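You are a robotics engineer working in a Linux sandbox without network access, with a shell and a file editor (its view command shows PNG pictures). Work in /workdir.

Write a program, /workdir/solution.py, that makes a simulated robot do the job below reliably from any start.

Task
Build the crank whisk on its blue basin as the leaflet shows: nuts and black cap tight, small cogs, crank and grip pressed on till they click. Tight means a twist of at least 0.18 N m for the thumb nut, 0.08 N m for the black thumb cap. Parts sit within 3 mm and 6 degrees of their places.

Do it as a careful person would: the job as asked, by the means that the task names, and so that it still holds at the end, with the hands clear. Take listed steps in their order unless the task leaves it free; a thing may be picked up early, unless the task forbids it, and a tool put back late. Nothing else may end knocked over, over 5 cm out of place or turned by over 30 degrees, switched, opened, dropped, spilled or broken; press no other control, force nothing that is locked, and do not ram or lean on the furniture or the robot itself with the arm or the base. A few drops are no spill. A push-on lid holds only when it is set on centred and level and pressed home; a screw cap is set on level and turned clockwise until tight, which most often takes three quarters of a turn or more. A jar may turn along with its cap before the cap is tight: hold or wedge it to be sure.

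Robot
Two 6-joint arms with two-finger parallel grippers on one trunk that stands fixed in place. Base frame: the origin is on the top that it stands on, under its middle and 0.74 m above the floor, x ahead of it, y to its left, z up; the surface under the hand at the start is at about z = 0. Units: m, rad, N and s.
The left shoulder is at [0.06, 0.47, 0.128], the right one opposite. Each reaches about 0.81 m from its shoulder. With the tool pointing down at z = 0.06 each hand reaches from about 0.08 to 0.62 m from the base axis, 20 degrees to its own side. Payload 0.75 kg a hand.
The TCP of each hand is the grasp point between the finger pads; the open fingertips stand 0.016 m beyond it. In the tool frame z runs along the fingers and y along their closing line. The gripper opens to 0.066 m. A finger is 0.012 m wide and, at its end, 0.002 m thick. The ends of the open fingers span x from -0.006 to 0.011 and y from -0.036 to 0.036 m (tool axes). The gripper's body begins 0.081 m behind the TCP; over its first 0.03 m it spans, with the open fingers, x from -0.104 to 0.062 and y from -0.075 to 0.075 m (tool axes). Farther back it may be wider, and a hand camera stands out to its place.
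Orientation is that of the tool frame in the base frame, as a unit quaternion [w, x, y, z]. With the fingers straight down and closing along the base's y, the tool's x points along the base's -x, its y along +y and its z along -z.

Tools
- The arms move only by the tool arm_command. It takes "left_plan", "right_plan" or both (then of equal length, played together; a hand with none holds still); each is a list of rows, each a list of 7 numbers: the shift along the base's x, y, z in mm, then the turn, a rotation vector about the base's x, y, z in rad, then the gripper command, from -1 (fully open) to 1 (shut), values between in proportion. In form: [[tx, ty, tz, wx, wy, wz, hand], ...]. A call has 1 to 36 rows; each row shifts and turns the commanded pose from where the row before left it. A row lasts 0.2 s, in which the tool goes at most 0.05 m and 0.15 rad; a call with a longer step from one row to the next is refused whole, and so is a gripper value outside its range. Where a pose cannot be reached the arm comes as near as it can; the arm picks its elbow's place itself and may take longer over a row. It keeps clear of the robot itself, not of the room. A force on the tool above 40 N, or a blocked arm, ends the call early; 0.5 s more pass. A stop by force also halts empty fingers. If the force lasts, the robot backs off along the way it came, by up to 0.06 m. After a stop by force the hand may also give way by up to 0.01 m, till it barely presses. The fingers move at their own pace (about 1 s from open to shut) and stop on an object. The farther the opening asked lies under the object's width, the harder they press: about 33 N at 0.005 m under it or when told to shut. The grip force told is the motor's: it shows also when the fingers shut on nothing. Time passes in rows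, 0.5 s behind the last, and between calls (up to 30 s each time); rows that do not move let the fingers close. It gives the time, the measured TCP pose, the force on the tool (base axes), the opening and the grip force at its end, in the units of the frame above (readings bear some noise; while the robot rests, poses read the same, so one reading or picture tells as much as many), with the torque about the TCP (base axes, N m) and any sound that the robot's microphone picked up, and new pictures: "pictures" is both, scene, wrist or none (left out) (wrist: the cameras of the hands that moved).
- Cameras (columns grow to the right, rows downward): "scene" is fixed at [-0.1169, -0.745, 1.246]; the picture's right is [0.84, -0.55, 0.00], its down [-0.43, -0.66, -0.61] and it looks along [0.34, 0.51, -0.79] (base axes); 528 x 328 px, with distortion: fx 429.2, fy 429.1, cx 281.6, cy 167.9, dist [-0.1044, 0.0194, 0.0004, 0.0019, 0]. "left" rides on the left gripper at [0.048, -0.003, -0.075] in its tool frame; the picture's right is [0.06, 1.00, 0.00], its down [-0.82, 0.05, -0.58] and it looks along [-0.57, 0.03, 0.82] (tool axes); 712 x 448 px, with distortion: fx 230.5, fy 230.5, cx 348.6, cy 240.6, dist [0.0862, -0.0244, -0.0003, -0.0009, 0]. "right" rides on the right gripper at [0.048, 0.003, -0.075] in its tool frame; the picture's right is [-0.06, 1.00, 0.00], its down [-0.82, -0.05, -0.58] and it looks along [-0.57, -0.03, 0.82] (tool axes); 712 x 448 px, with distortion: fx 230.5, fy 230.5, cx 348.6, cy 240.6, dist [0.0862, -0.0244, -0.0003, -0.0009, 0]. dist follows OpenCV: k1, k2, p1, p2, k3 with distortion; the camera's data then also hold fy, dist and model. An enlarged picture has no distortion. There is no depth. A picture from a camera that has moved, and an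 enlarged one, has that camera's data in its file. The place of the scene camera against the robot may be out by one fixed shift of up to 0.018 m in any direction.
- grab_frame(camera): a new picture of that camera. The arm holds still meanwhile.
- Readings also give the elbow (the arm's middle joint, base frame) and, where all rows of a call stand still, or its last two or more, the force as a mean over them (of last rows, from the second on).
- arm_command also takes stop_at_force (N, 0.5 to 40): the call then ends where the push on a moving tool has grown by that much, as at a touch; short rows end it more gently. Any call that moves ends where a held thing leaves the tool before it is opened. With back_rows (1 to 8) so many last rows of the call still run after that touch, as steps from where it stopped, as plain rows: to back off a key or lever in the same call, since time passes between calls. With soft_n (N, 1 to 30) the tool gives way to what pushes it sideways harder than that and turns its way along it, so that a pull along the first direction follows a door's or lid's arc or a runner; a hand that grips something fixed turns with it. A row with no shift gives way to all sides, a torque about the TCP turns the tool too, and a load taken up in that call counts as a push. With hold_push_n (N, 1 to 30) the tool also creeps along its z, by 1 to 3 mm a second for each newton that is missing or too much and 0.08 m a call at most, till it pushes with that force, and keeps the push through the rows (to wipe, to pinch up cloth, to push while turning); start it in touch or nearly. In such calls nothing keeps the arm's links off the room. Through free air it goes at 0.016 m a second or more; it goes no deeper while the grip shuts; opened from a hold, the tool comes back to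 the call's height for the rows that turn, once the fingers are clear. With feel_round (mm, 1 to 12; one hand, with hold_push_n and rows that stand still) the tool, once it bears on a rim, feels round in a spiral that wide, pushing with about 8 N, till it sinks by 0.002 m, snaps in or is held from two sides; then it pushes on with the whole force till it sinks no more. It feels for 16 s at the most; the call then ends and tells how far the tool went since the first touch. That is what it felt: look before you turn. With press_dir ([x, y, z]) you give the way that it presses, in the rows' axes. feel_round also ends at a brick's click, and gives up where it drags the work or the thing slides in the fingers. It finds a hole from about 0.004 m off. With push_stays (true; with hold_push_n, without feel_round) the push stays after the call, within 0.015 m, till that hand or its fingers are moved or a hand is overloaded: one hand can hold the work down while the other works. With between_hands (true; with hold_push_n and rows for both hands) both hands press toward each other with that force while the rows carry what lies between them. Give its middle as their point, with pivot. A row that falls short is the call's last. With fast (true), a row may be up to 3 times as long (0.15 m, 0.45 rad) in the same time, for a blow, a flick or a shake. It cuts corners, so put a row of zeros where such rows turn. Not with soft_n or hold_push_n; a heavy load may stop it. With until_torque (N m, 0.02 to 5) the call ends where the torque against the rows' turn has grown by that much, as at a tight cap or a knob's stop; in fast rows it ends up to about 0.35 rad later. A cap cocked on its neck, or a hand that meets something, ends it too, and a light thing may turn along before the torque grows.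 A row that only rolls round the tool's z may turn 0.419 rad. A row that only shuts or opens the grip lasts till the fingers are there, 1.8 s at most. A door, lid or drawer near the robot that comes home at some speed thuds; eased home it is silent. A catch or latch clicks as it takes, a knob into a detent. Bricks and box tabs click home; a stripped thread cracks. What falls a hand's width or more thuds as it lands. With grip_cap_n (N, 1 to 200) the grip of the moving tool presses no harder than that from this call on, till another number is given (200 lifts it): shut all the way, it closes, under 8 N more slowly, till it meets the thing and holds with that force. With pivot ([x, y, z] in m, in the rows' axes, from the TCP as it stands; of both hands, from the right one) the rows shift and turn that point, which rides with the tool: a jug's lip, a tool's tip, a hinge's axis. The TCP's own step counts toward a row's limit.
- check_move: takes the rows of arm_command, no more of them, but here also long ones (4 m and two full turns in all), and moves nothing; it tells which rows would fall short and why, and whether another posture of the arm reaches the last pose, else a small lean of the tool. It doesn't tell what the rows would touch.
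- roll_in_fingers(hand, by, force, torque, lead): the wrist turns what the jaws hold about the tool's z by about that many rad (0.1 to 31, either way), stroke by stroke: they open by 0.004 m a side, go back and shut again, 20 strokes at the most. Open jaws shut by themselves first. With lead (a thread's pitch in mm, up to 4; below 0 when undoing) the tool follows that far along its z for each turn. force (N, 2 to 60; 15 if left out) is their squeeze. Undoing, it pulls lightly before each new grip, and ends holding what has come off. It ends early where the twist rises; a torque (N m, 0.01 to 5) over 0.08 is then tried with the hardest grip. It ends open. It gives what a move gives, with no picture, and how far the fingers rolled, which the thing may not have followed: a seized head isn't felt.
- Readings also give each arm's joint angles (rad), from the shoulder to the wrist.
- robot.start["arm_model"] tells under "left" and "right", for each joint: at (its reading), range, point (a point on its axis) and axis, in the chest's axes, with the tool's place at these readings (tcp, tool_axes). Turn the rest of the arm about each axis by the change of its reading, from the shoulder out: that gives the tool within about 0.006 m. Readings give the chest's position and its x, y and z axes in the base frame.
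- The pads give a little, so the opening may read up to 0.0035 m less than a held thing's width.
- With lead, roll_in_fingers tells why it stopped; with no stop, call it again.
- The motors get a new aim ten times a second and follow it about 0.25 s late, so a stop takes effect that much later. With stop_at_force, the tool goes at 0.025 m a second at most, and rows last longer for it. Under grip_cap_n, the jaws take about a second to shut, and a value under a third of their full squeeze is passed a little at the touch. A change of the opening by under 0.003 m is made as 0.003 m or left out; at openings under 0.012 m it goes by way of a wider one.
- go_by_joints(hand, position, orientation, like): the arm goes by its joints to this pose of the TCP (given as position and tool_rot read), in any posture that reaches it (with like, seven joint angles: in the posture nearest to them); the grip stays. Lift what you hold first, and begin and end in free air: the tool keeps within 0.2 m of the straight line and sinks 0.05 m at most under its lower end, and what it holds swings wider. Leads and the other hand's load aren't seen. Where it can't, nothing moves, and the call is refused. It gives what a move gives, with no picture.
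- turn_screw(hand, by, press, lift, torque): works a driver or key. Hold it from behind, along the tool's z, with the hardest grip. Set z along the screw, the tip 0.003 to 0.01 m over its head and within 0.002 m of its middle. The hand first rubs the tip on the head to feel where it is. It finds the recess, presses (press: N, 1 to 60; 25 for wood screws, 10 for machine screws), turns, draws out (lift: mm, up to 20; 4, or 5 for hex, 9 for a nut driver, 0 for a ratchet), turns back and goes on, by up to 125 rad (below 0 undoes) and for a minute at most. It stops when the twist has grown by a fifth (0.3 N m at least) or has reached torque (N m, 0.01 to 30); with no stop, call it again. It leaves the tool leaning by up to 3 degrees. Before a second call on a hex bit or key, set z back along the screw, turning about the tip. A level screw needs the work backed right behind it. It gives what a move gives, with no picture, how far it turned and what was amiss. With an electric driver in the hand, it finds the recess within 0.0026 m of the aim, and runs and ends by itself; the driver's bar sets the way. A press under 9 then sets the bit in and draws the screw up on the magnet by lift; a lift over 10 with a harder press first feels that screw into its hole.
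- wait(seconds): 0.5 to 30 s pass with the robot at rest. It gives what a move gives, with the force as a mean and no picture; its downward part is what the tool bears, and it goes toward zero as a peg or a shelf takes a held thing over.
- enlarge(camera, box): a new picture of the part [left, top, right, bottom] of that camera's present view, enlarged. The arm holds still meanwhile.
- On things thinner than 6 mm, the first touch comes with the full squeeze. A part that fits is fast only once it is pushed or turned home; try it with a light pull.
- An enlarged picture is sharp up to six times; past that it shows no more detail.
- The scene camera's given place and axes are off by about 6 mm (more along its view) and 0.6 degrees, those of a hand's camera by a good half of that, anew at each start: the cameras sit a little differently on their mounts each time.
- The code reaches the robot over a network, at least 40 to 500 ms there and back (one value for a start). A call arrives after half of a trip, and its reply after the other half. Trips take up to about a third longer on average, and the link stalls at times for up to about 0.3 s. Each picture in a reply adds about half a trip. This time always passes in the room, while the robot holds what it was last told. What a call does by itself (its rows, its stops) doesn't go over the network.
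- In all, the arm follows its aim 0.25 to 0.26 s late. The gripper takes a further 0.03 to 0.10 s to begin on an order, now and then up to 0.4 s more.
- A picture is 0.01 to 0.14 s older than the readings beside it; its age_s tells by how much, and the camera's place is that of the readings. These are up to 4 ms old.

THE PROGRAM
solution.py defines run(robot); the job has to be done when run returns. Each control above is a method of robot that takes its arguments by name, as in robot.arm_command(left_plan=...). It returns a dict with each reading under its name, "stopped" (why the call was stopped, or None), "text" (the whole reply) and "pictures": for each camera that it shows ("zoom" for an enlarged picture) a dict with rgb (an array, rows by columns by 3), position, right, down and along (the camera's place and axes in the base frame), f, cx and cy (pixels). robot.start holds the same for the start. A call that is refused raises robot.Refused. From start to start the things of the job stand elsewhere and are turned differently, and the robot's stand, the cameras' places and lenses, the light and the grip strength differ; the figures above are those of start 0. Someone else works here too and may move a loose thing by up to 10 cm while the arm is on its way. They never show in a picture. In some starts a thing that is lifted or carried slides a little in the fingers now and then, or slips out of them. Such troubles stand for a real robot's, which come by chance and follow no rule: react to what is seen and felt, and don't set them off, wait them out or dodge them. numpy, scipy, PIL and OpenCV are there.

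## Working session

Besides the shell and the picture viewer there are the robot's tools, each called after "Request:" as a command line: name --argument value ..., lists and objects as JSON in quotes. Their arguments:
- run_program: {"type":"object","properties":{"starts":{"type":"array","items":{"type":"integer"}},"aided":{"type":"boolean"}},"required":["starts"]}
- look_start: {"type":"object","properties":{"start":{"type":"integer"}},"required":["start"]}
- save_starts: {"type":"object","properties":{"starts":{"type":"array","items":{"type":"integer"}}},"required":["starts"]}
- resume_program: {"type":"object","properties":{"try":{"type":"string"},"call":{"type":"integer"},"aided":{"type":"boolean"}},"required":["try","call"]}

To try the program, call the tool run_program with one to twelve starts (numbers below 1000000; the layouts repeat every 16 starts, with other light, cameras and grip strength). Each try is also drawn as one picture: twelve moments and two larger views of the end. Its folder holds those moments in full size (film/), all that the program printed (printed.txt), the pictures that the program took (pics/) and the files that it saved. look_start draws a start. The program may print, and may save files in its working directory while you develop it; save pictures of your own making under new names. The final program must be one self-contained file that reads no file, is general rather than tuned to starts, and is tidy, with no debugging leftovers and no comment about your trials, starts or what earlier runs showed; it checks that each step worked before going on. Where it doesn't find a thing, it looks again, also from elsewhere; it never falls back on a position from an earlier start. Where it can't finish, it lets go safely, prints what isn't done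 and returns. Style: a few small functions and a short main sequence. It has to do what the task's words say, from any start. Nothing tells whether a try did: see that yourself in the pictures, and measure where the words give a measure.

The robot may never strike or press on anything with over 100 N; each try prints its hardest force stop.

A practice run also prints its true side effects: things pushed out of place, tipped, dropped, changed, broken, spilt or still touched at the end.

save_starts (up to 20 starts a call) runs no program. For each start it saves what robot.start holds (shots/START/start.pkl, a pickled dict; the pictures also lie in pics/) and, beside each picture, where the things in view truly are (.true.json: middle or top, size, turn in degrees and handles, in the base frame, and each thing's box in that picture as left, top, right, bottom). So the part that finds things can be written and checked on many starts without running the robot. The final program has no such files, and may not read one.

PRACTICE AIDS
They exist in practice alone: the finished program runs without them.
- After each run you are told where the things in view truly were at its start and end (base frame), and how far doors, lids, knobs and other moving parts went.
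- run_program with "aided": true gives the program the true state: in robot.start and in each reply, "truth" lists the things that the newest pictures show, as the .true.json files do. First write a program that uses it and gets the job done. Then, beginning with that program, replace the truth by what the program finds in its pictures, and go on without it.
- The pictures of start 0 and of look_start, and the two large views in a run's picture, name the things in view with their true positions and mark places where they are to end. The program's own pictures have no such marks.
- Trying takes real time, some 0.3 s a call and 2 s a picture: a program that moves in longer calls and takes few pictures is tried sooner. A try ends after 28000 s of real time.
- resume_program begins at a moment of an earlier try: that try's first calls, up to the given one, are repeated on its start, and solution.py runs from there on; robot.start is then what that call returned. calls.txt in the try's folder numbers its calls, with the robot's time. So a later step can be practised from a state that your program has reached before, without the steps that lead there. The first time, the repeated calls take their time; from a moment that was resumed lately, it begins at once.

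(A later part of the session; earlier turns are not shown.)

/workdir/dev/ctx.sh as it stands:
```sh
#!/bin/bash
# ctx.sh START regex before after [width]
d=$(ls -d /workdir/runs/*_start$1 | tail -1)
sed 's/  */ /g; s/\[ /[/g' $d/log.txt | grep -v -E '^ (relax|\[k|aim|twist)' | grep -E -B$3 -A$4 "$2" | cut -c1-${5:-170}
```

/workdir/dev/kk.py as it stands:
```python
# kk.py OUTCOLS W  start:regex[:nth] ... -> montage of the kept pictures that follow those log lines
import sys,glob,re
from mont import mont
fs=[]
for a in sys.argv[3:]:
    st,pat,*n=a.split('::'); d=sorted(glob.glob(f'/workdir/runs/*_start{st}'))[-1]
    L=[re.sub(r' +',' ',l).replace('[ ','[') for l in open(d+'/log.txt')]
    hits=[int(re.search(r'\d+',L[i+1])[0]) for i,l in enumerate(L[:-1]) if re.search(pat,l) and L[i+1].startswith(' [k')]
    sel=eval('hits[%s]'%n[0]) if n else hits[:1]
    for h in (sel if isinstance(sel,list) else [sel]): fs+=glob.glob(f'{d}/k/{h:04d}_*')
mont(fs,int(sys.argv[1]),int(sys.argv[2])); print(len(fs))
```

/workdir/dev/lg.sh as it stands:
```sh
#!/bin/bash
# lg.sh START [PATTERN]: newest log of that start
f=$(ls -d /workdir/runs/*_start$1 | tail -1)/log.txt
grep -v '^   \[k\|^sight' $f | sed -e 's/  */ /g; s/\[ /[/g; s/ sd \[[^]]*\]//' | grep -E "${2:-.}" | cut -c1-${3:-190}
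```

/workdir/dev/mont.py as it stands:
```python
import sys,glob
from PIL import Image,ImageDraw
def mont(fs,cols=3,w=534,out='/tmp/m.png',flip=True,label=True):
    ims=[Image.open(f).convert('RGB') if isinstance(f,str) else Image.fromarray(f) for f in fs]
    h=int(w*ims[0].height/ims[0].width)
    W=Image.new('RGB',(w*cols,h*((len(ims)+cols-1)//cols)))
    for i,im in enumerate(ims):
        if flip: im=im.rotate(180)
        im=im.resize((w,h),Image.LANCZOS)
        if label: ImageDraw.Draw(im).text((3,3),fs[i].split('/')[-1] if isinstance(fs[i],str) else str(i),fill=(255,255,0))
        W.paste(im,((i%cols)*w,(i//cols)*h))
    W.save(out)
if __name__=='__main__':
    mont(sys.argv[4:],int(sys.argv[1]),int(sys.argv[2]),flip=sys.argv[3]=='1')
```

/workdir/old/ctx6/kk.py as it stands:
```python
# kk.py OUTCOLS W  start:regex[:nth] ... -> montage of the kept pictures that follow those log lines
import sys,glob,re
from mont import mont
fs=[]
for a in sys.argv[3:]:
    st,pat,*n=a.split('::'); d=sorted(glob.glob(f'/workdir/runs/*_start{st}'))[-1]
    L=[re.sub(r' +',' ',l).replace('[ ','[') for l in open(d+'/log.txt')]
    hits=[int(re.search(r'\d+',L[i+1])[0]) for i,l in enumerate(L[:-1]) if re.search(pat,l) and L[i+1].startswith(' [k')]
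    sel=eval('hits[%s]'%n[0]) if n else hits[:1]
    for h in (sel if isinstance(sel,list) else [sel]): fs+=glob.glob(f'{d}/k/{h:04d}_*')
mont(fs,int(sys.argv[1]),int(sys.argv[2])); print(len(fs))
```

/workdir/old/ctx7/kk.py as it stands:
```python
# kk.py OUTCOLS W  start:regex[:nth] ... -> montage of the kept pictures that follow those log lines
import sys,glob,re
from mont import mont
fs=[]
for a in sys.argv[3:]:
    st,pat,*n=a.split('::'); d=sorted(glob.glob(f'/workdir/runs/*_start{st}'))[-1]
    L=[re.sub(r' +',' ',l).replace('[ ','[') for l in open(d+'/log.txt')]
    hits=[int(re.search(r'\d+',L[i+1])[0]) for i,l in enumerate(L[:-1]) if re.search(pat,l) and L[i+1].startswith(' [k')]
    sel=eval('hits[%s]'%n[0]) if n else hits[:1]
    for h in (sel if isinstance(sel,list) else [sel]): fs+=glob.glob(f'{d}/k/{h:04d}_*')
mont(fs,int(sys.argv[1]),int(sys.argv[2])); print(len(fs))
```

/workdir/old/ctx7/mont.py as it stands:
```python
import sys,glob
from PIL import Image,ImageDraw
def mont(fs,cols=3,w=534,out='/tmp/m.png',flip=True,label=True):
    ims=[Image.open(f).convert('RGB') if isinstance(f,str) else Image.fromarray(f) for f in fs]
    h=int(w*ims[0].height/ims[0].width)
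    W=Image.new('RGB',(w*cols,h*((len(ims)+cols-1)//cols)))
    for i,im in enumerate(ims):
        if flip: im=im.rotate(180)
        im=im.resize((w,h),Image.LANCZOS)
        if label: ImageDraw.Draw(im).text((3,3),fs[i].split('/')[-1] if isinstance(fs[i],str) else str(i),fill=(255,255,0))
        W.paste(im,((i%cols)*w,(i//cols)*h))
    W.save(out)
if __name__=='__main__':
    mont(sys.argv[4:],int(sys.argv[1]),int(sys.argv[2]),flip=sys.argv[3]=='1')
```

Request:
run_program --starts '[88,89,95,96,99,102,106,108]' --aided true

```text
start 88: the program ran to its end; ended at 1844 s after 1360 calls; force stops 0; side effects: none; picture: runs/038_start88/film.png
truly, at the start (base frame, m): eared whisking basin middle [0.345, 0.0, 0.072], turned -90.0 degrees; whisk bridge middle [0.335, 0.3, 0.061], turned -90.0 degrees; wire beater middle [0.493, 0.021, 0.068], turned 142.0 degrees; wire beater middle [0.445, 0.377, 0.068], turned -23.0 degrees; splash guard middle [0.464, -0.265, 0.027], turned 80.0 degrees; splash guard middle [0.367, -0.225, 0.027], turned -90.0 degrees; drive cog middle [0.293, -0.158, 0.038], turned -9.0 degrees; cog housing middle [0.462, -0.474, 0.024], turned -85.0 degrees; small cog middle [0.154, -0.219, 0.013], turned 90.0 degrees; thumb nut middle [0.183, 0.371, 0.02], turned -151.0 degrees; small cog middle [0.207, -0.263, 0.022], turned 162.0 degrees; thumb nut middle [0.216, 0.232, 0.02], turned -136.0 degrees; crank arm middle [0.372, -0.413, 0.027], turned -140.0 degrees; black thumb cap middle [0.185, 0.286, 0.021], turned -109.0 degrees; crank grip middle [0.291, -0.433, 0.024], turned -57.0 degrees; whisk board middle [0.345, 0.0, 0.016], turned -90.0 degrees
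truly, at the end (base frame, m): eared whisking basin middle [0.347, -0.001, 0.072], turned -93.0 degrees; whisk bridge middle [0.346, -0.001, 0.144], turned -93.0 degrees; wire beater middle [0.349, 0.033, 0.08], turned 132.0 degrees; wire beater middle [0.345, -0.035, 0.08], turned -76.0 degrees; splash guard middle [0.402, -0.003, 0.115], turned -93.0 degrees; splash guard middle [0.291, 0.002, 0.115], turned 87.0 degrees; drive cog middle [0.346, -0.001, 0.143], turned -57.0 degrees; cog housing middle [0.348, 0.0, 0.131], turned 86.0 degrees; thumb nut middle [0.341, -0.098, 0.125], turned -47.0 degrees; thumb nut middle [0.352, 0.096, 0.125], turned -156.0 degrees; crank arm middle [0.346, -0.027, 0.172], turned -92.0 degrees; black thumb cap middle [0.346, -0.001, 0.179], turned 45.0 degrees; crank grip middle [0.345, -0.057, 0.185], turned -125.0 degrees; whisk leaflet middle [0.625, -0.321, 0.133], turned -91.0 degrees

start 89: the program ran to its end; ended at 395 s after 324 calls; force stops 0; side effects: cw bridge is still touched; picture: runs/038_start89/film.png
truly, at the start (base frame, m): eared whisking basin middle [0.347, -0.013, 0.072], turned -90.0 degrees; whisk bridge middle [0.336, 0.286, 0.061], turned -90.0 degrees; wire beater middle [0.48, 0.149, 0.068], turned -43.0 degrees; wire beater middle [0.478, 0.277, 0.068], turned 150.0 degrees; splash guard middle [0.459, -0.238, 0.027], turned -90.0 degrees; splash guard middle [0.375, -0.283, 0.027], turned 101.0 degrees; drive cog middle [0.279, -0.332, 0.038], turned -63.0 degrees; cog housing middle [0.333, -0.445, 0.026], turned 154.0 degrees; small cog middle [0.234, -0.044, 0.022], turned 178.0 degrees; small cog middle [0.483, -0.396, 0.022], turned -121.0 degrees; thumb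 nut middle [0.233, 0.408, 0.02], turned -180.0 degrees; crank arm middle [0.21, -0.239, 0.027], turned 79.0 degrees; black thumb cap middle [0.187, 0.272, 0.021], turned -81.0 degrees; crank grip middle [0.231, -0.157, 0.024], turned -105.0 degrees; whisk board middle [0.347, -0.013, 0.016], turned -90.0 degrees; whisk leaflet middle [0.625, -0.27, 0.133], turned -90.0 degrees
truly, at the end (base frame, m): eared whisking basin middle [0.347, -0.013, 0.072], turned -90.0 degrees; whisk bridge middle [0.271, 0.47, 0.261], turned -76.0 degrees; wire beater middle [0.347, -0.047, 0.08], turned -73.0 degrees; wire beater middle [0.347, 0.021, 0.08], turned 121.0 degrees; splash guard middle [0.459, -0.238, 0.027], turned -90.0 degrees; splash guard middle [0.375, -0.283, 0.027], turned 101.0 degrees; drive cog middle [0.279, -0.332, 0.038], turned -63.0 degrees; cog housing middle [0.333, -0.445, 0.026], turned 154.0 degrees; small cog middle [0.234, -0.044, 0.022], turned 178.0 degrees; thumb nut middle [0.167, -0.035, 0.013], turned 88.0 degrees; small cog middle [0.483, -0.396, 0.022], turned -121.0 degrees; thumb nut middle [0.233, 0.408, 0.02], turned -180.0 degrees; crank arm middle [0.21, -0.239, 0.027], turned 79.0 degrees; black thumb cap middle [0.187, 0.272, 0.021], turned -81.0 degrees; crank grip middle [0.231, -0.157, 0.024], turned -105.0 degrees; whisk board middle [0.347, -0.013, 0.016], turned -90.0 degrees
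gave up

start 95: the program ran to its end; ended at 1891 s after 1468 calls; force stops 0; side effects: none; picture: runs/038_start95/film.png
truly, at the start (base frame, m): eared whisking basin middle [0.34, -0.004, 0.072], turned -91.0 degrees; whisk bridge middle [0.334, 0.296, 0.061], turned -91.0 degrees; wire beater middle [0.5, 0.142, 0.068], turned -58.0 degrees; wire beater middle [0.468, 0.267, 0.068], turned 88.0 degrees; splash guard middle [0.449, -0.23, 0.027], turned -91.0 degrees; splash guard middle [0.359, -0.229, 0.027], turned -91.0 degrees; drive cog middle [0.28, -0.353, 0.038], turned -134.0 degrees; cog housing middle [0.418, -0.378, 0.026], turned 34.0 degrees; small cog middle [0.184, -0.249, 0.022], turned 179.0 degrees; thumb nut middle [0.429, 0.361, 0.02], turned 44.0 degrees; small cog middle [0.163, -0.081, 0.016], turned -50.0 degrees; thumb nut middle [0.198, 0.08, 0.02], turned 173.0 degrees; crank arm middle [0.282, -0.186, 0.027], turned -52.0 degrees; black thumb cap middle [0.247, 0.409, 0.021], turned -49.0 degrees; crank grip middle [0.382, -0.54, 0.012], turned 118.0 degrees; whisk board middle [0.34, -0.004, 0.016], turned -91.0 degrees
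truly, at the end (base frame, m): eared whisking basin middle [0.344, -0.005, 0.072], turned -95.0 degrees; whisk bridge middle [0.345, -0.006, 0.144], turned -95.0 degrees; wire beater middle [0.347, 0.028, 0.08], turned -96.0 degrees; wire beater middle [0.341, -0.039, 0.08], turned 57.0 degrees; splash guard middle [0.398, -0.011, 0.115], turned -95.0 degrees; splash guard middle [0.29, 0.001, 0.115], turned 84.0 degrees; drive cog middle [0.344, -0.006, 0.143], turned 123.0 degrees; cog housing middle [0.344, -0.006, 0.131], turned 83.0 degrees; thumb nut middle [0.353, 0.091, 0.125], turned -12.0 degrees; thumb nut middle [0.335, -0.102, 0.125], turned -134.0 degrees; crank arm middle [0.343, -0.032, 0.172], turned -94.0 degrees; black thumb cap middle [0.345, -0.006, 0.179], turned 54.0 degrees; crank grip middle [0.34, -0.062, 0.185], turned -111.0 degrees

start 96: the program ran to its end; ended at 2163 s after 1543 calls; force stops 0; side effects: none; picture: runs/038_start96/film.png
truly, at the start (base frame, m): eared whisking basin middle [0.345, 0.0, 0.072], turned -90.0 degrees; whisk bridge middle [0.335, 0.3, 0.061], turned -90.0 degrees; wire beater middle [0.504, 0.146, 0.068], turned 80.0 degrees; wire beater middle [0.473, 0.341, 0.068], turned 51.0 degrees; splash guard middle [0.457, -0.225, 0.027], turned -90.0 degrees; splash guard middle [0.198, -0.125, 0.027], turned -83.0 degrees; drive cog middle [0.384, -0.298, 0.038], turned -108.0 degrees; cog housing middle [0.459, -0.434, 0.026], turned 110.0 degrees; small cog middle [0.204, -0.021, 0.022], turned -89.0 degrees; thumb nut middle [0.267, 0.169, 0.02], turned -70.0 degrees; small cog middle [0.47, -0.334, 0.022], turned 143.0 degrees; thumb nut middle [0.215, 0.165, 0.02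], turned -175.0 degrees; crank arm middle [0.223, -0.302, 0.027], turned 152.0 degrees; black thumb cap middle [0.236, 0.236, 0.021], turned -98.0 degrees; crank grip middle [0.309, -0.411, 0.025], turned 77.0 degrees; whisk board middle [0.345, 0.0, 0.016], turned -90.0 degrees
truly, at the end (base frame, m): eared whisking basin middle [0.349, 0.01, 0.072], turned -85.0 degrees; whisk bridge middle [0.348, 0.011, 0.144], turned -86.0 degrees; wire beater middle [0.351, -0.023, 0.08], turned 66.0 degrees; wire beater middle [0.346, 0.044, 0.08], turned 2.0 degrees; splash guard middle [0.295, 0.008, 0.115], turned 95.0 degrees; splash guard middle [0.404, 0.013, 0.115], turned -86.0 degrees; drive cog middle [0.348, 0.011, 0.143], turned -43.0 degrees; cog housing middle [0.349, 0.011, 0.131], turned 94.0 degrees; small cog middle [0.346, 0.044, 0.128], turned 110.0 degrees; thumb nut middle [0.357, -0.086, 0.125], turned -79.0 degrees; small cog middle [0.351, -0.023, 0.128], turned -64.0 degrees; thumb nut middle [0.341, 0.107, 0.125], turned 179.0 degrees; crank arm middle [0.351, -0.014, 0.172], turned -84.0 degrees; black thumb cap middle [0.348, 0.011, 0.179], turned 80.0 degrees; crank grip middle [0.354, -0.045, 0.185], turned -86.0 degrees

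start 99: the program ran to its end; ended at 1888 s after 1346 calls; force stops 0; side effects: none; picture: runs/038_start99/film.png
truly, at the start (base frame, m): eared whisking basin middle [0.345, 0.0, 0.072], turned -90.0 degrees; whisk bridge middle [0.335, 0.3, 0.061], turned -90.0 degrees; wire beater middle [0.468, 0.19, 0.068], turned -53.0 degrees; wire beater middle [0.06, 0.279, 0.022], turned -111.0 degrees; splash guard middle [0.457, -0.225, 0.027], turned -90.0 degrees; splash guard middle [0.367, -0.225, 0.027], turned -90.0 degrees; drive cog middle [0.273, -0.48, 0.032], turned -87.0 degrees; cog housing middle [0.443, -0.435, 0.026], turned -69.0 degrees; small cog middle [0.184, -0.241, 0.022], turned 116.0 degrees; thumb nut middle [0.183, -0.051, 0.02], turned -139.0 degrees; small cog middle [0.231, -0.121, 0.022], turned 86.0 degrees; thumb nut middle [0.417, 0.356, 0.02], turned 2.0 degrees; crank arm middle [0.349, -0.433, 0.027], turned -61.0 degrees; black thumb cap middle [0.215, 0.386, 0.021], turned -36.0 degrees; crank grip middle [0.289, -0.35, 0.024], turned 84.0 degrees; whisk leaflet middle [0.625, -0.27, 0.133], turned -90.0 degrees
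truly, at the end (base frame, m): eared whisking basin middle [0.345, 0.001, 0.072], turned -90.0 degrees; whisk bridge middle [0.345, 0.0, 0.144], turned -90.0 degrees; wire beater middle [0.345, -0.033, 0.08], turned -73.0 degrees; wire beater middle [0.345, 0.035, 0.08], turned 166.0 degrees; splash guard middle [0.4, 0.0, 0.115], turned -90.0 degrees; splash guard middle [0.29, 0.0, 0.115], turned 90.0 degrees; drive cog middle [0.345, 0.0, 0.143], turned 118.0 degrees; cog housing middle [0.345, 0.0, 0.131], turned 89.0 degrees; thumb nut middle [0.345, -0.096, 0.125], turned -148.0 degrees; thumb nut middle [0.344, 0.098, 0.125], turned -71.0 degrees; crank arm middle [0.345, -0.026, 0.172], turned -89.0 degrees; black thumb cap middle [0.345, 0.0, 0.179], turned 177.0 degrees; crank grip middle [0.345, -0.056, 0.185], turned -58.0 degrees

start 102: the program ran to its end; ended at 2330 s after 1427 calls; force stops 0; side effects: none; picture: runs/038_start102/film.png
truly, at the start (base frame, m): eared whisking basin middle [0.345, 0.0, 0.072], turned -90.0 degrees; whisk bridge middle [0.335, 0.3, 0.061], turned -90.0 degrees; wire beater middle [0.502, 0.123, 0.068], turned 37.0 degrees; wire beater middle [0.417, 0.39, 0.068], turned 62.0 degrees; splash guard middle [0.457, -0.225, 0.027], turned -90.0 degrees; splash guard middle [0.346, -0.253, 0.027], turned -95.0 degrees; drive cog middle [0.403, -0.484, 0.031], turned -39.0 degrees; cog housing middle [0.359, -0.394, 0.026], turned 12.0 degrees; small cog middle [0.232, 0.015, 0.022], turned 140.0 degrees; thumb nut middle [0.192, 0.082, 0.02], turned -151.0 degrees; small cog middle [0.491, -0.378, 0.022], turned -169.0 degrees; thumb nut middle [0.425, 0.21, 0.02], turned -42.0 degrees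; crank arm middle [0.2, -0.218, 0.027], turned 135.0 degrees; black thumb cap middle [0.209, 0.429, 0.021], turned -58.0 degrees; crank grip middle [0.293, -0.279, 0.024], turned -20.0 degrees; whisk board middle [0.345, 0.0, 0.016], turned -90.0 degrees
truly, at the end (base frame, m): eared whisking basin middle [0.341, -0.002, 0.072], turned -88.0 degrees; whisk bridge middle [0.341, -0.002, 0.144], turned -88.0 degrees; wire beater middle [0.343, -0.036, 0.08], turned 20.0 degrees; wire beater middle [0.34, 0.032, 0.08], turned 15.0 degrees; splash guard middle [0.397, 0.0, 0.115], turned -88.0 degrees; splash guard middle [0.288, -0.003, 0.115], turned 92.0 degrees; drive cog middle [0.341, -0.002, 0.143], turned 109.0 degrees; cog housing middle [0.342, -0.001, 0.131], turned -88.0 degrees; small cog middle [0.34, 0.032, 0.128], turned -22.0 degrees; thumb nut middle [0.338, 0.095, 0.125], turned -170.0 degrees; small cog middle [0.343, -0.036, 0.128], turned 20.0 degrees; thumb nut middle [0.344, -0.099, 0.125], turned -154.0 degrees; crank arm middle [0.343, -0.028, 0.172], turned -86.0 degrees; black thumb cap middle [0.341, -0.002, 0.179], turned 142.0 degrees; crank grip middle [0.345, -0.058, 0.185], turned -23.0 degrees

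start 106: the program ran to its end; ended at 2145 s after 1397 calls; force stops 0; side effects: none; picture: runs/038_start106/film.png
truly, at the start (base frame, m): eared whisking basin middle [0.345, 0.0, 0.072], turned -90.0 degrees; whisk bridge middle [0.335, 0.3, 0.061], turned -90.0 degrees; wire beater middle [0.488, 0.139, 0.068], turned -26.0 degrees; wire beater middle [0.601, 0.282, 0.022], turned 70.0 degrees; splash guard middle [0.457, -0.225, 0.027], turned -90.0 degrees; splash guard middle [0.367, -0.225, 0.027], turned -90.0 degrees; drive cog middle [0.197, -0.171, 0.038], turned -103.0 degrees; cog housing middle [0.253, -0.241, 0.026], turned -173.0 degrees; small cog middle [0.431, -0.349, 0.022], turned -38.0 degrees; thumb nut middle [0.202, 0.286, 0.02], turned 52.0 degrees; small cog middle [0.22, -0.356, 0.022], turned -128.0 degrees; thumb nut middle [0.189, 0.032, 0.02], turned 76.0 degrees; crank arm middle [0.407, -0.447, 0.027], turned 11.0 degrees; black thumb cap middle [0.234, 0.397, 0.021], turned -172.0 degrees; crank grip middle [0.315, -0.375, 0.024], turned -173.0 degrees; whisk board middle [0.345, 0.0, 0.016], turned -90.0 degrees
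truly, at the end (base frame, m): eared whisking basin middle [0.348, -0.002, 0.072], turned -91.0 degrees; whisk bridge middle [0.348, -0.002, 0.144], turned -91.0 degrees; wire beater middle [0.347, -0.036, 0.08], turned -48.0 degrees; wire beater middle [0.349, 0.032, 0.08], turned 135.0 degrees; splash guard middle [0.293, 0.0, 0.115], turned 89.0 degrees; splash guard middle [0.401, -0.003, 0.115], turned -92.0 degrees; drive cog middle [0.348, -0.002, 0.143], turned -147.0 degrees; cog housing middle [0.348, -0.002, 0.131], turned 90.0 degrees; small cog middle [0.349, 0.032, 0.128], turned 170.0 degrees; thumb nut middle [0.346, -0.099, 0.125], turned -174.0 degrees; thumb nut middle [0.35, 0.095, 0.125], turned 34.0 degrees; crank arm middle [0.348, -0.028, 0.172], turned -90.0 degrees; black thumb cap middle [0.348, -0.002, 0.179], turned 18.0 degrees; crank grip middle [0.348, -0.058, 0.185], turned -96.0 degrees

start 108: the program ran to its end; ended at 1842 s after 1202 calls; force stops 0; side effects: none; picture: runs/038_start108/film.png
truly, at the start (base frame, m): eared whisking basin middle [0.345, -0.05, 0.072], turned -90.0 degrees; whisk bridge middle [0.335, 0.25, 0.061], turned -90.0 degrees; wire beater middle [0.44, 0.15, 0.068], turned -90.0 degrees; wire beater middle [0.26, 0.144, 0.068], turned -97.0 degrees; splash guard middle [0.457, -0.275, 0.027], turned -90.0 degrees; splash guard middle [0.367, -0.275, 0.027], turned -90.0 degrees; drive cog middle [0.301, -0.352, 0.038], turned -5.0 degrees; cog housing middle [0.311, -0.497, 0.026], turned 158.0 degrees; small cog middle [0.217, -0.093, 0.022], turned -50.0 degrees; thumb nut middle [0.154, -0.003, 0.013], turned -80.0 degrees; small cog middle [0.218, -0.292, 0.022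], turned -55.0 degrees; thumb nut middle [0.452, 0.263, 0.02], turned -16.0 degrees; crank arm middle [0.322, -0.408, 0.027], turned -177.0 degrees; black thumb cap middle [0.256, 0.356, 0.021], turned 65.0 degrees; crank grip middle [0.169, -0.206, 0.019], turned 167.0 degrees; whisk board middle [0.345, -0.05, 0.016], turned -90.0 degrees
truly, at the end (base frame, m): eared whisking basin middle [0.346, -0.048, 0.072], turned -90.0 degrees; whisk bridge middle [0.346, -0.049, 0.144], turned 90.0 degrees; wire beater middle [0.345, -0.014, 0.08], turned -117.0 degrees; wire beater middle [0.346, -0.082, 0.08], turned -93.0 degrees; splash guard middle [0.29, -0.048, 0.115], turned 91.0 degrees; splash guard middle [0.401, -0.046, 0.115], turned -89.0 degrees; drive cog middle [0.346, -0.049, 0.143], turned -53.0 degrees; cog housing middle [0.346, -0.049, 0.131], turned 91.0 degrees; small cog middle [0.346, -0.082, 0.128], turned -55.0 degrees; thumb nut middle [0.346, -0.145, 0.125], turned -101.0 degrees; thumb nut middle [0.345, 0.049, 0.125], turned -110.0 degrees; crank arm middle [0.346, -0.075, 0.172], turned -91.0 degrees; black thumb cap middle [0.346, -0.049, 0.179], turned 166.0 degrees; crank grip middle [0.345, -0.105, 0.185], turned -65.0 degrees; whisk leaflet middle [0.63, -0.336, 0.133], turned -89.0 degrees
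```

```bash
cd /workdir; for s in 88 89 95 96 99 102 106 108; do echo "=== $s"; dev/lg.sh $s 'FAILED|GAVE UP|ALL DONE|CRANK off' 130 | head -14; done
```

```text
=== 88
CRANK off 19.443 right
CRANK off 0.916 right
CRANK off 1.166 right
CRANK off 1.62 right
ALL DONE 1844.1
=== 89
FAILED install Failed('the bridge has slipped') 333.7 call 278 
FAILED install Failed('no place is free') 353.6 call 288 
FAILED install Failed('no place is free') 359.9 call 294 
FAILED install Failed('no place is free') 365.9 call 300 
FAILED install Failed('no place is free') 371.9 call 306 
FAILED install Failed('no place is free') 377.6 call 312 
FAILED install Failed('no place is free') 383.4 call 318 
FAILED install Failed('no place is free') 394.8 call 324 
GAVE UP Traceback (most recent call last):
=== 95
FAILED install Failed('the thumb nut is not where it was') 462.1 call 414 
FAILED install Failed('the grip is not in its place') 1409.8 call 1096 
CRANK off 161.12 right
CRANK off 104.127 right
CRANK off 47.373 left
CRANK off 0.902 left
CRANK off 1.187 right
CRANK off 1.232 right
ALL DONE 1891.0
=== 96
FAILED install Failed('the whisk is not where it was') 999.6 call 657 
FAILED install Failed('the crank is not where it was') 1582.0 call 1081 
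CRANK off 5.268 right
CRANK off 1.749 right
CRANK off 1.999 right
CRANK off 1.91 right
ALL DONE 2162.5
=== 99
CRANK off 19.189 right
CRANK off 0.799 right
CRANK off 0.699 right
CRANK off 1.002 right
ALL DONE 1888.0
=== 102
FAILED install Failed('the grip is not in its place') 1708.0 call 1027 
CRANK off 44.9 right
CRANK off 1.536 left
CRANK off 3.178 right
CRANK off 3.148 right
CRANK off 1.84 right
CRANK off 1.859 right
ALL DONE 2329.6
=== 106
CRANK off 2.442 right
CRANK off 1.353 right
CRANK off 1.349 right
ALL DONE 2144.7
=== 108
CRANK off -0.952 right
CRANK off -0.389 right
CRANK off -1.39 right
ALL DONE 1841.9
```

```bash
cd /workdir; dev/ctx.sh 89 "FAILED" 5 1 200 | head -40; tail -22 runs/038_start89/log.txt | cut -c1-160
```

```text
 see bridge 0.82 at [-11.68 300.25 51.72] moved [-0.12 -0.64 -0.17 -0.15 -0.23 0.22] | err [0.29 0.98 0.72] tilt 0.4/0 yaw -90.0
 held [-13.71 0.52 47.45] [0.39 -0. -0.92] width 9.4
 travel left [-5.72 1.88 204.27] spare 0.62 top 225.307
 see bridge 0.1 at [2.34 1.71 154.1 ] moved [2.73 3.09 -1.68 0.63 1.55 -0.8 ] | err [-13.62 8.38 28.08] tilt 1.7/25 yaw 89.0
 see bridge 0.13 at [2.24 -0.97 145.91] moved [2.44 0.51 -9.97 1.02 0.24 1.3 ] | err [-14.63 5.53 19.91] tilt 0.8/25 yaw 89.0
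FAILED install Failed('the bridge has slipped') 333.7 call 278 
 travel left [-74.6 483.01 319.39] spare 5.0 top 319.391
 travel right [-40.2 -55.36 316.42] spare 5.0 top 345.451
 see whisk 0.73 at [-0.22 0.22 -0.25] moved [0.07 0.23 0.04 -0.04 0.06 -0.17] | err [-0.15 0.27 -0.35] tilt 0.1/0 yaw -90.0
FAILED install Failed('no place is free') 353.6 call 288 
 travel right [8.66 -101.51 304.34] spare 6.537 top 314.503
 see whisk 0.72 at [0.01 0.34 -0.35] moved [0.1 0.03 -0.1 0.01 0.01 0.15] | err [0.02 0.33 -0.46] tilt 0.0/0 yaw -90.0
FAILED install Failed('no place is free') 359.9 call 294 
 travel right [-38. -87.11 307.13] spare 11.142 top 307.128
 see whisk 0.73 at [0.31 0.25 -0.09] moved [0.28 -0.06 0.26 -0.07 0.03 -0.06] | err [0.33 0.33 -0.19] tilt 0.1/0 yaw -90.0
FAILED install Failed('no place is free') 365.9 call 300 
 travel right [9.05 -101.42 304.5 ] spare 10.794 top 306.352
 see whisk 0.71 at [0.41 0.13 -0.47] moved [0.05 -0.27 -0.37 0.01 -0.03 0.05] | err [0.37 0.11 -0.57] tilt 0.0/0 yaw -90.0
FAILED install Failed('no place is free') 371.9 call 306 
 travel right [9.01 -101.7 304.13] spare 24.596 top 304.624
 see whisk 0.71 at [0.13 0.33 -0.18] moved [-0.21 0.22 0.29 0.01 0.01 -0.06] | err [0.14 0.32 -0.28] tilt 0.0/0 yaw -90.0
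FAILED install Failed('no place is free') 377.6 call 312 
 travel right [-8.1 -74.53 314.45] spare 15.718 top 314.454
 see whisk 0.7 at [0.71 0.39 -0.15] moved [0.56 0.07 0.03 -0.01 -0.14 -0.01] | err [0.57 0.4 -0.25] tilt 0.1/0 yaw -90.0
FAILED install Failed('no place is free') 383.4 call 318 
 travel right [-79.2 -32.57 310.83] spare 5.0 top 314.528
 see whisk 0.7 at [0.1 -0.27 -0.36] moved [-0.35 -0.67 -0.21 0.09 -0.1 0.01] | err [-0.01 -0.37 -0.46] tilt 0.1/0 yaw -90.0
FAILED install Failed('no place is free') 394.8 call 324 
GAVE UP Traceback (most recent call last):
  travel right [   9.01 -101.7   304.13] spare 24.596 top 304.624
  see whisk 0.71 at [ 0.13  0.33 -0.18] moved [-0.21  0.22  0.29  0.01  0.01 -0.06] | err [ 0.14  0.32 -0.28] tilt 0.0/0 yaw -90.0
   [k85]
FAILED install Failed('no place is free') 377.6 call 312 
    relax [  1.1  -16.88  -2.46  -0.15  -4.66   1.07] 
  travel right [ -8.1  -74.53 314.45] spare 15.718 top 314.454
  see whisk 0.7 at [ 0.71  0.39 -0.15] moved [ 0.56  0.07  0.03 -0.01 -0.14 -0.01] | err [ 0.57  0.4  -0.25] tilt 0.1/0 yaw -90.0
   [k86]
FAILED install Failed('no place is free') 383.4 call 318 
    relax [  0.03 -15.99  -1.82  -0.02  -4.19   0.02] 
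  travel right [-79.2  -32.57 310.83] spare 5.0 top 314.528
  see whisk 0.7 at [ 0.1  -0.27 -0.36] moved [-0.35 -0.67 -0.21  0.09 -0.1   0.01] | err [-0.01 -0.37 -0.46] tilt 0.1/0 yaw -90.0
   [k87]
FAILED install Failed('no place is free') 394.8 call 324 
GAVE UP Traceback (most recent call last):
  File "solution.py", line 19, in run
    persist(shop, install, kind, seat)
    ~~~~~~~^^^^^^^^^^^^^^^^^^^^^^^^^^^
  File "/workdir/dev/main.py", line 51, in persist
    raise Failed(why)
core.Failed: no place is free
```

```bash
cd /workdir; dev/ctx.sh 89 "FAILED install Failed\('the bridge" 12 0 200 | head -8; dev/py dev/kk.py 2 712 '89::see bridge 0.82 at \[-11.68' '89::see bridge 0.1 at' '95::see grip 0.[0-9]* at .*::-9' '102::see grip::5'; dev/ctx.sh 95 "FAILED install Failed\('the grip" 12 10 180;  dev/ctx.sh 102 "FAILED install Failed\('the grip" 6 8 180
```

```text
== CK done beater call 259 t 308.7
INSTALL bridge [0. 0. 95.5]
 route bridge 1.44 direct 1.44 left take 0.314 put 1.126 left 0.0 G [-0.37 0.1 -0.92] 10 to [-0.29 -0.01 107.21] [0. 0. 1.]
 travel left [11.38 293.93 110.85] spare 2.626 top 188.505
 see bridge 0.84 at [-9.59 300.03 24.91] moved [-0.08 -0.04 0.23 -0.14 0.09 -0.12] | err [1.39 0.91 0.91] tilt 0.2/0 yaw -90.0
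 see bridge 0.84 at [-10.08 300.27 24.87] moved [-0.49 0.24 -0.04 0.03 0.03 0. ] | err [0.91 1.13 0.87] tilt 0.2/0 yaw -90.0
 width 9.4 33.5 held0 [-13.59 1.17 47.32]
 see bridge 0.82 at [-11.68 300.25 51.72] moved [-0.12 -0.64 -0.17 -0.15 -0.23 0.22] | err [0.29 0.98 0.72] tilt 0.4/0 yaw -90.0
4
 lower 0 [-0.55 0.87 23.7 0.6 0.57 -0.16] lead [-1. 3. -9. 1. -1. 3.]
 lower 0 [0.15 -0.16 19.68 0.07 0.71 -0.02] lead [1. -3. -9. -3. 1. 4.]
 lower 0 [0.59 -0.54 15.74 -0.36 0.8 0. ] lead [1. -1. -11. 1. 2. 5.]
 lower 0 [0.75 -0.38 13.86 -0.64 1.03 0.1 ] lead [1. 1. -8. 3. -2. 3.]
 lower 0 [1.34 -0.27 9.37 -0.95 1.23 0.08] lead [2. 1. -11. 2. 1. 6.]
 lower 0 [2. 0.06 6.94 -1.01 1.52 0.02] lead [4. 3. -10. -3. 1. 9.]
 see grip 0.75 at [3.46 -55.99 172.66] moved [0.06 -0.18 0.05 -0.74 -0.15 -2.67] | err [-1. -0.59 1.29] tilt 2.1/2 yaw -108.0
 held [13.79 -0.4 23.16] [-0.71 0.01 -0.7 ] width 23.9
 on [2.32 -0.15 5.93 -1.77 1.67 0.06]
 see whisk 0.62 at [3.28 0.15 0.03] moved [-0.22 0.75 -0.01 0.03 -0.06 0.26] | err [-0.79 0.04 -0.07] tilt 0.1/0 yaw -94.0
 see grip 0.83 at [3.37 -58.46 168.77] moved [2.3 -3.3 -2.94 -0.05 -0.06 -1.64] | err [-1.72 -0.62 1.42] tilt 0.3/2 yaw -107.0
 seated [0.09 -3.85 2.74 0.25 -0.23 -3.03] basin [3.16 0.09 -3.43]
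FAILED install Failed('the grip is not in its place') 1409.8 call 1096 
 travel right [-67.3 -54.76 310.18] spare 5.0 top 310.18
 see whisk 0.66 at [3.85 -1.12 0.75] moved [0.69 -1.21 0.72 -0.07 0.21 0.14] | err [0.08 -1.12 0.65] tilt 0.2/0 yaw -94.0
 travel right [27.55 -101.86 317.94] spare 5.0 top 317.937
 see whisk 0.58 at [4.06 -0.27 0.04] moved [-0.2 0.72 -0.71 0.13 0.1 0.37] | err [0.16 -0.48 -0.06] tilt 0.2/0 yaw -94.0
 see grip 0.82 at [4.39 -57.82 169.56] moved [-0.6 1.25 0.78 -0.13 0.4 -1.79] | err [-0.57 0.06 2.21] tilt 0.2/2 yaw -107.0
 seated [-0.04 -2.59 3.52 0.11 0.17 -2.57] basin [4.25 -0.53 -2.92]
== CK set grip call 1112 t 1427.7
PRESS grip right [-0.17 0.04 -0.98] 0.298
 travel right [2.81 -64.04 264.72] spare 5.0 top 317.549
 see whisk 0.64 at [2.76 -0.5 0.02] moved [-1.49 0.03 -0.02 0.11 -0.01 0.04] | err [-1.25 -0.68 -0.08] tilt 0.1/0 yaw -94.0
 see grip 0.57 at [1.84 -54.79 170.2 ] moved [0.37 -0.27 0.04 -4.5 -1.38 24.37] | err [-1.9 2. 0.75] tilt 6.0/4 yaw -19.0
 held [17.92 -0.42 20.05] [-0.95 0. -0.32] width 23.6
 on [4.05 0.69 2.97 -6.01 -2.62 -0.29]
 see whisk 0.62 at [-3.88 0.14 0.18] moved [-1.33 0.37 -0.44 -0.09 0.28 0.27] | err [-0.59 2.24 0.08] tilt 0.3/0 yaw -88.0
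 see grip 0.7 at [2.6 -57.4 168.64] moved [5.35 -2.46 -3.16 -0.02 -0.73 44.06] | err [-0.42 0.48 1.29] tilt 0.4/1 yaw -18.0
 seated [0.37 -3.3 2.45 0.38 -0.05 -4.41] basin [-3.35 0.31 2.13]
FAILED install Failed('the grip is not in its place') 1708.0 call 1027 
 travel right [-9.36 -73.66 315.25] spare 5.0 top 315.246
 see whisk 0.72 at [-2.66 -1.15 0.94] moved [0.69 -1.47 0.76 -0.01 0.29 -0.25] | err [0.65 0.85 0.84] tilt 0.3/0 yaw -88.0
 travel right [7.64 -94.3 321.85] spare 17.747 top 321.852
 see whisk 0.64 at [-3.09 -0.62 0.54] moved [-0.98 0.53 -0.39 0.01 0.3 0.04] | err [0.22 1.37 0.44] tilt 0.3/0 yaw -88.0
 see grip 0.73 at [3.91 -56.9 169.29] moved [0.68 1.47 0.29 -0.3 0.86 2.29] | err [1.17 1.07 1.94] tilt 0.8/1 yaw -18.0
 seated [-0.03 -1.94 2.75 0.03 0.81 -5.53] basin [-2.53 -0.64 1.93]
== CK set grip call 1043 t 1732.5
PRESS grip right [-0.09 0.15 -0.98] 0.648
```

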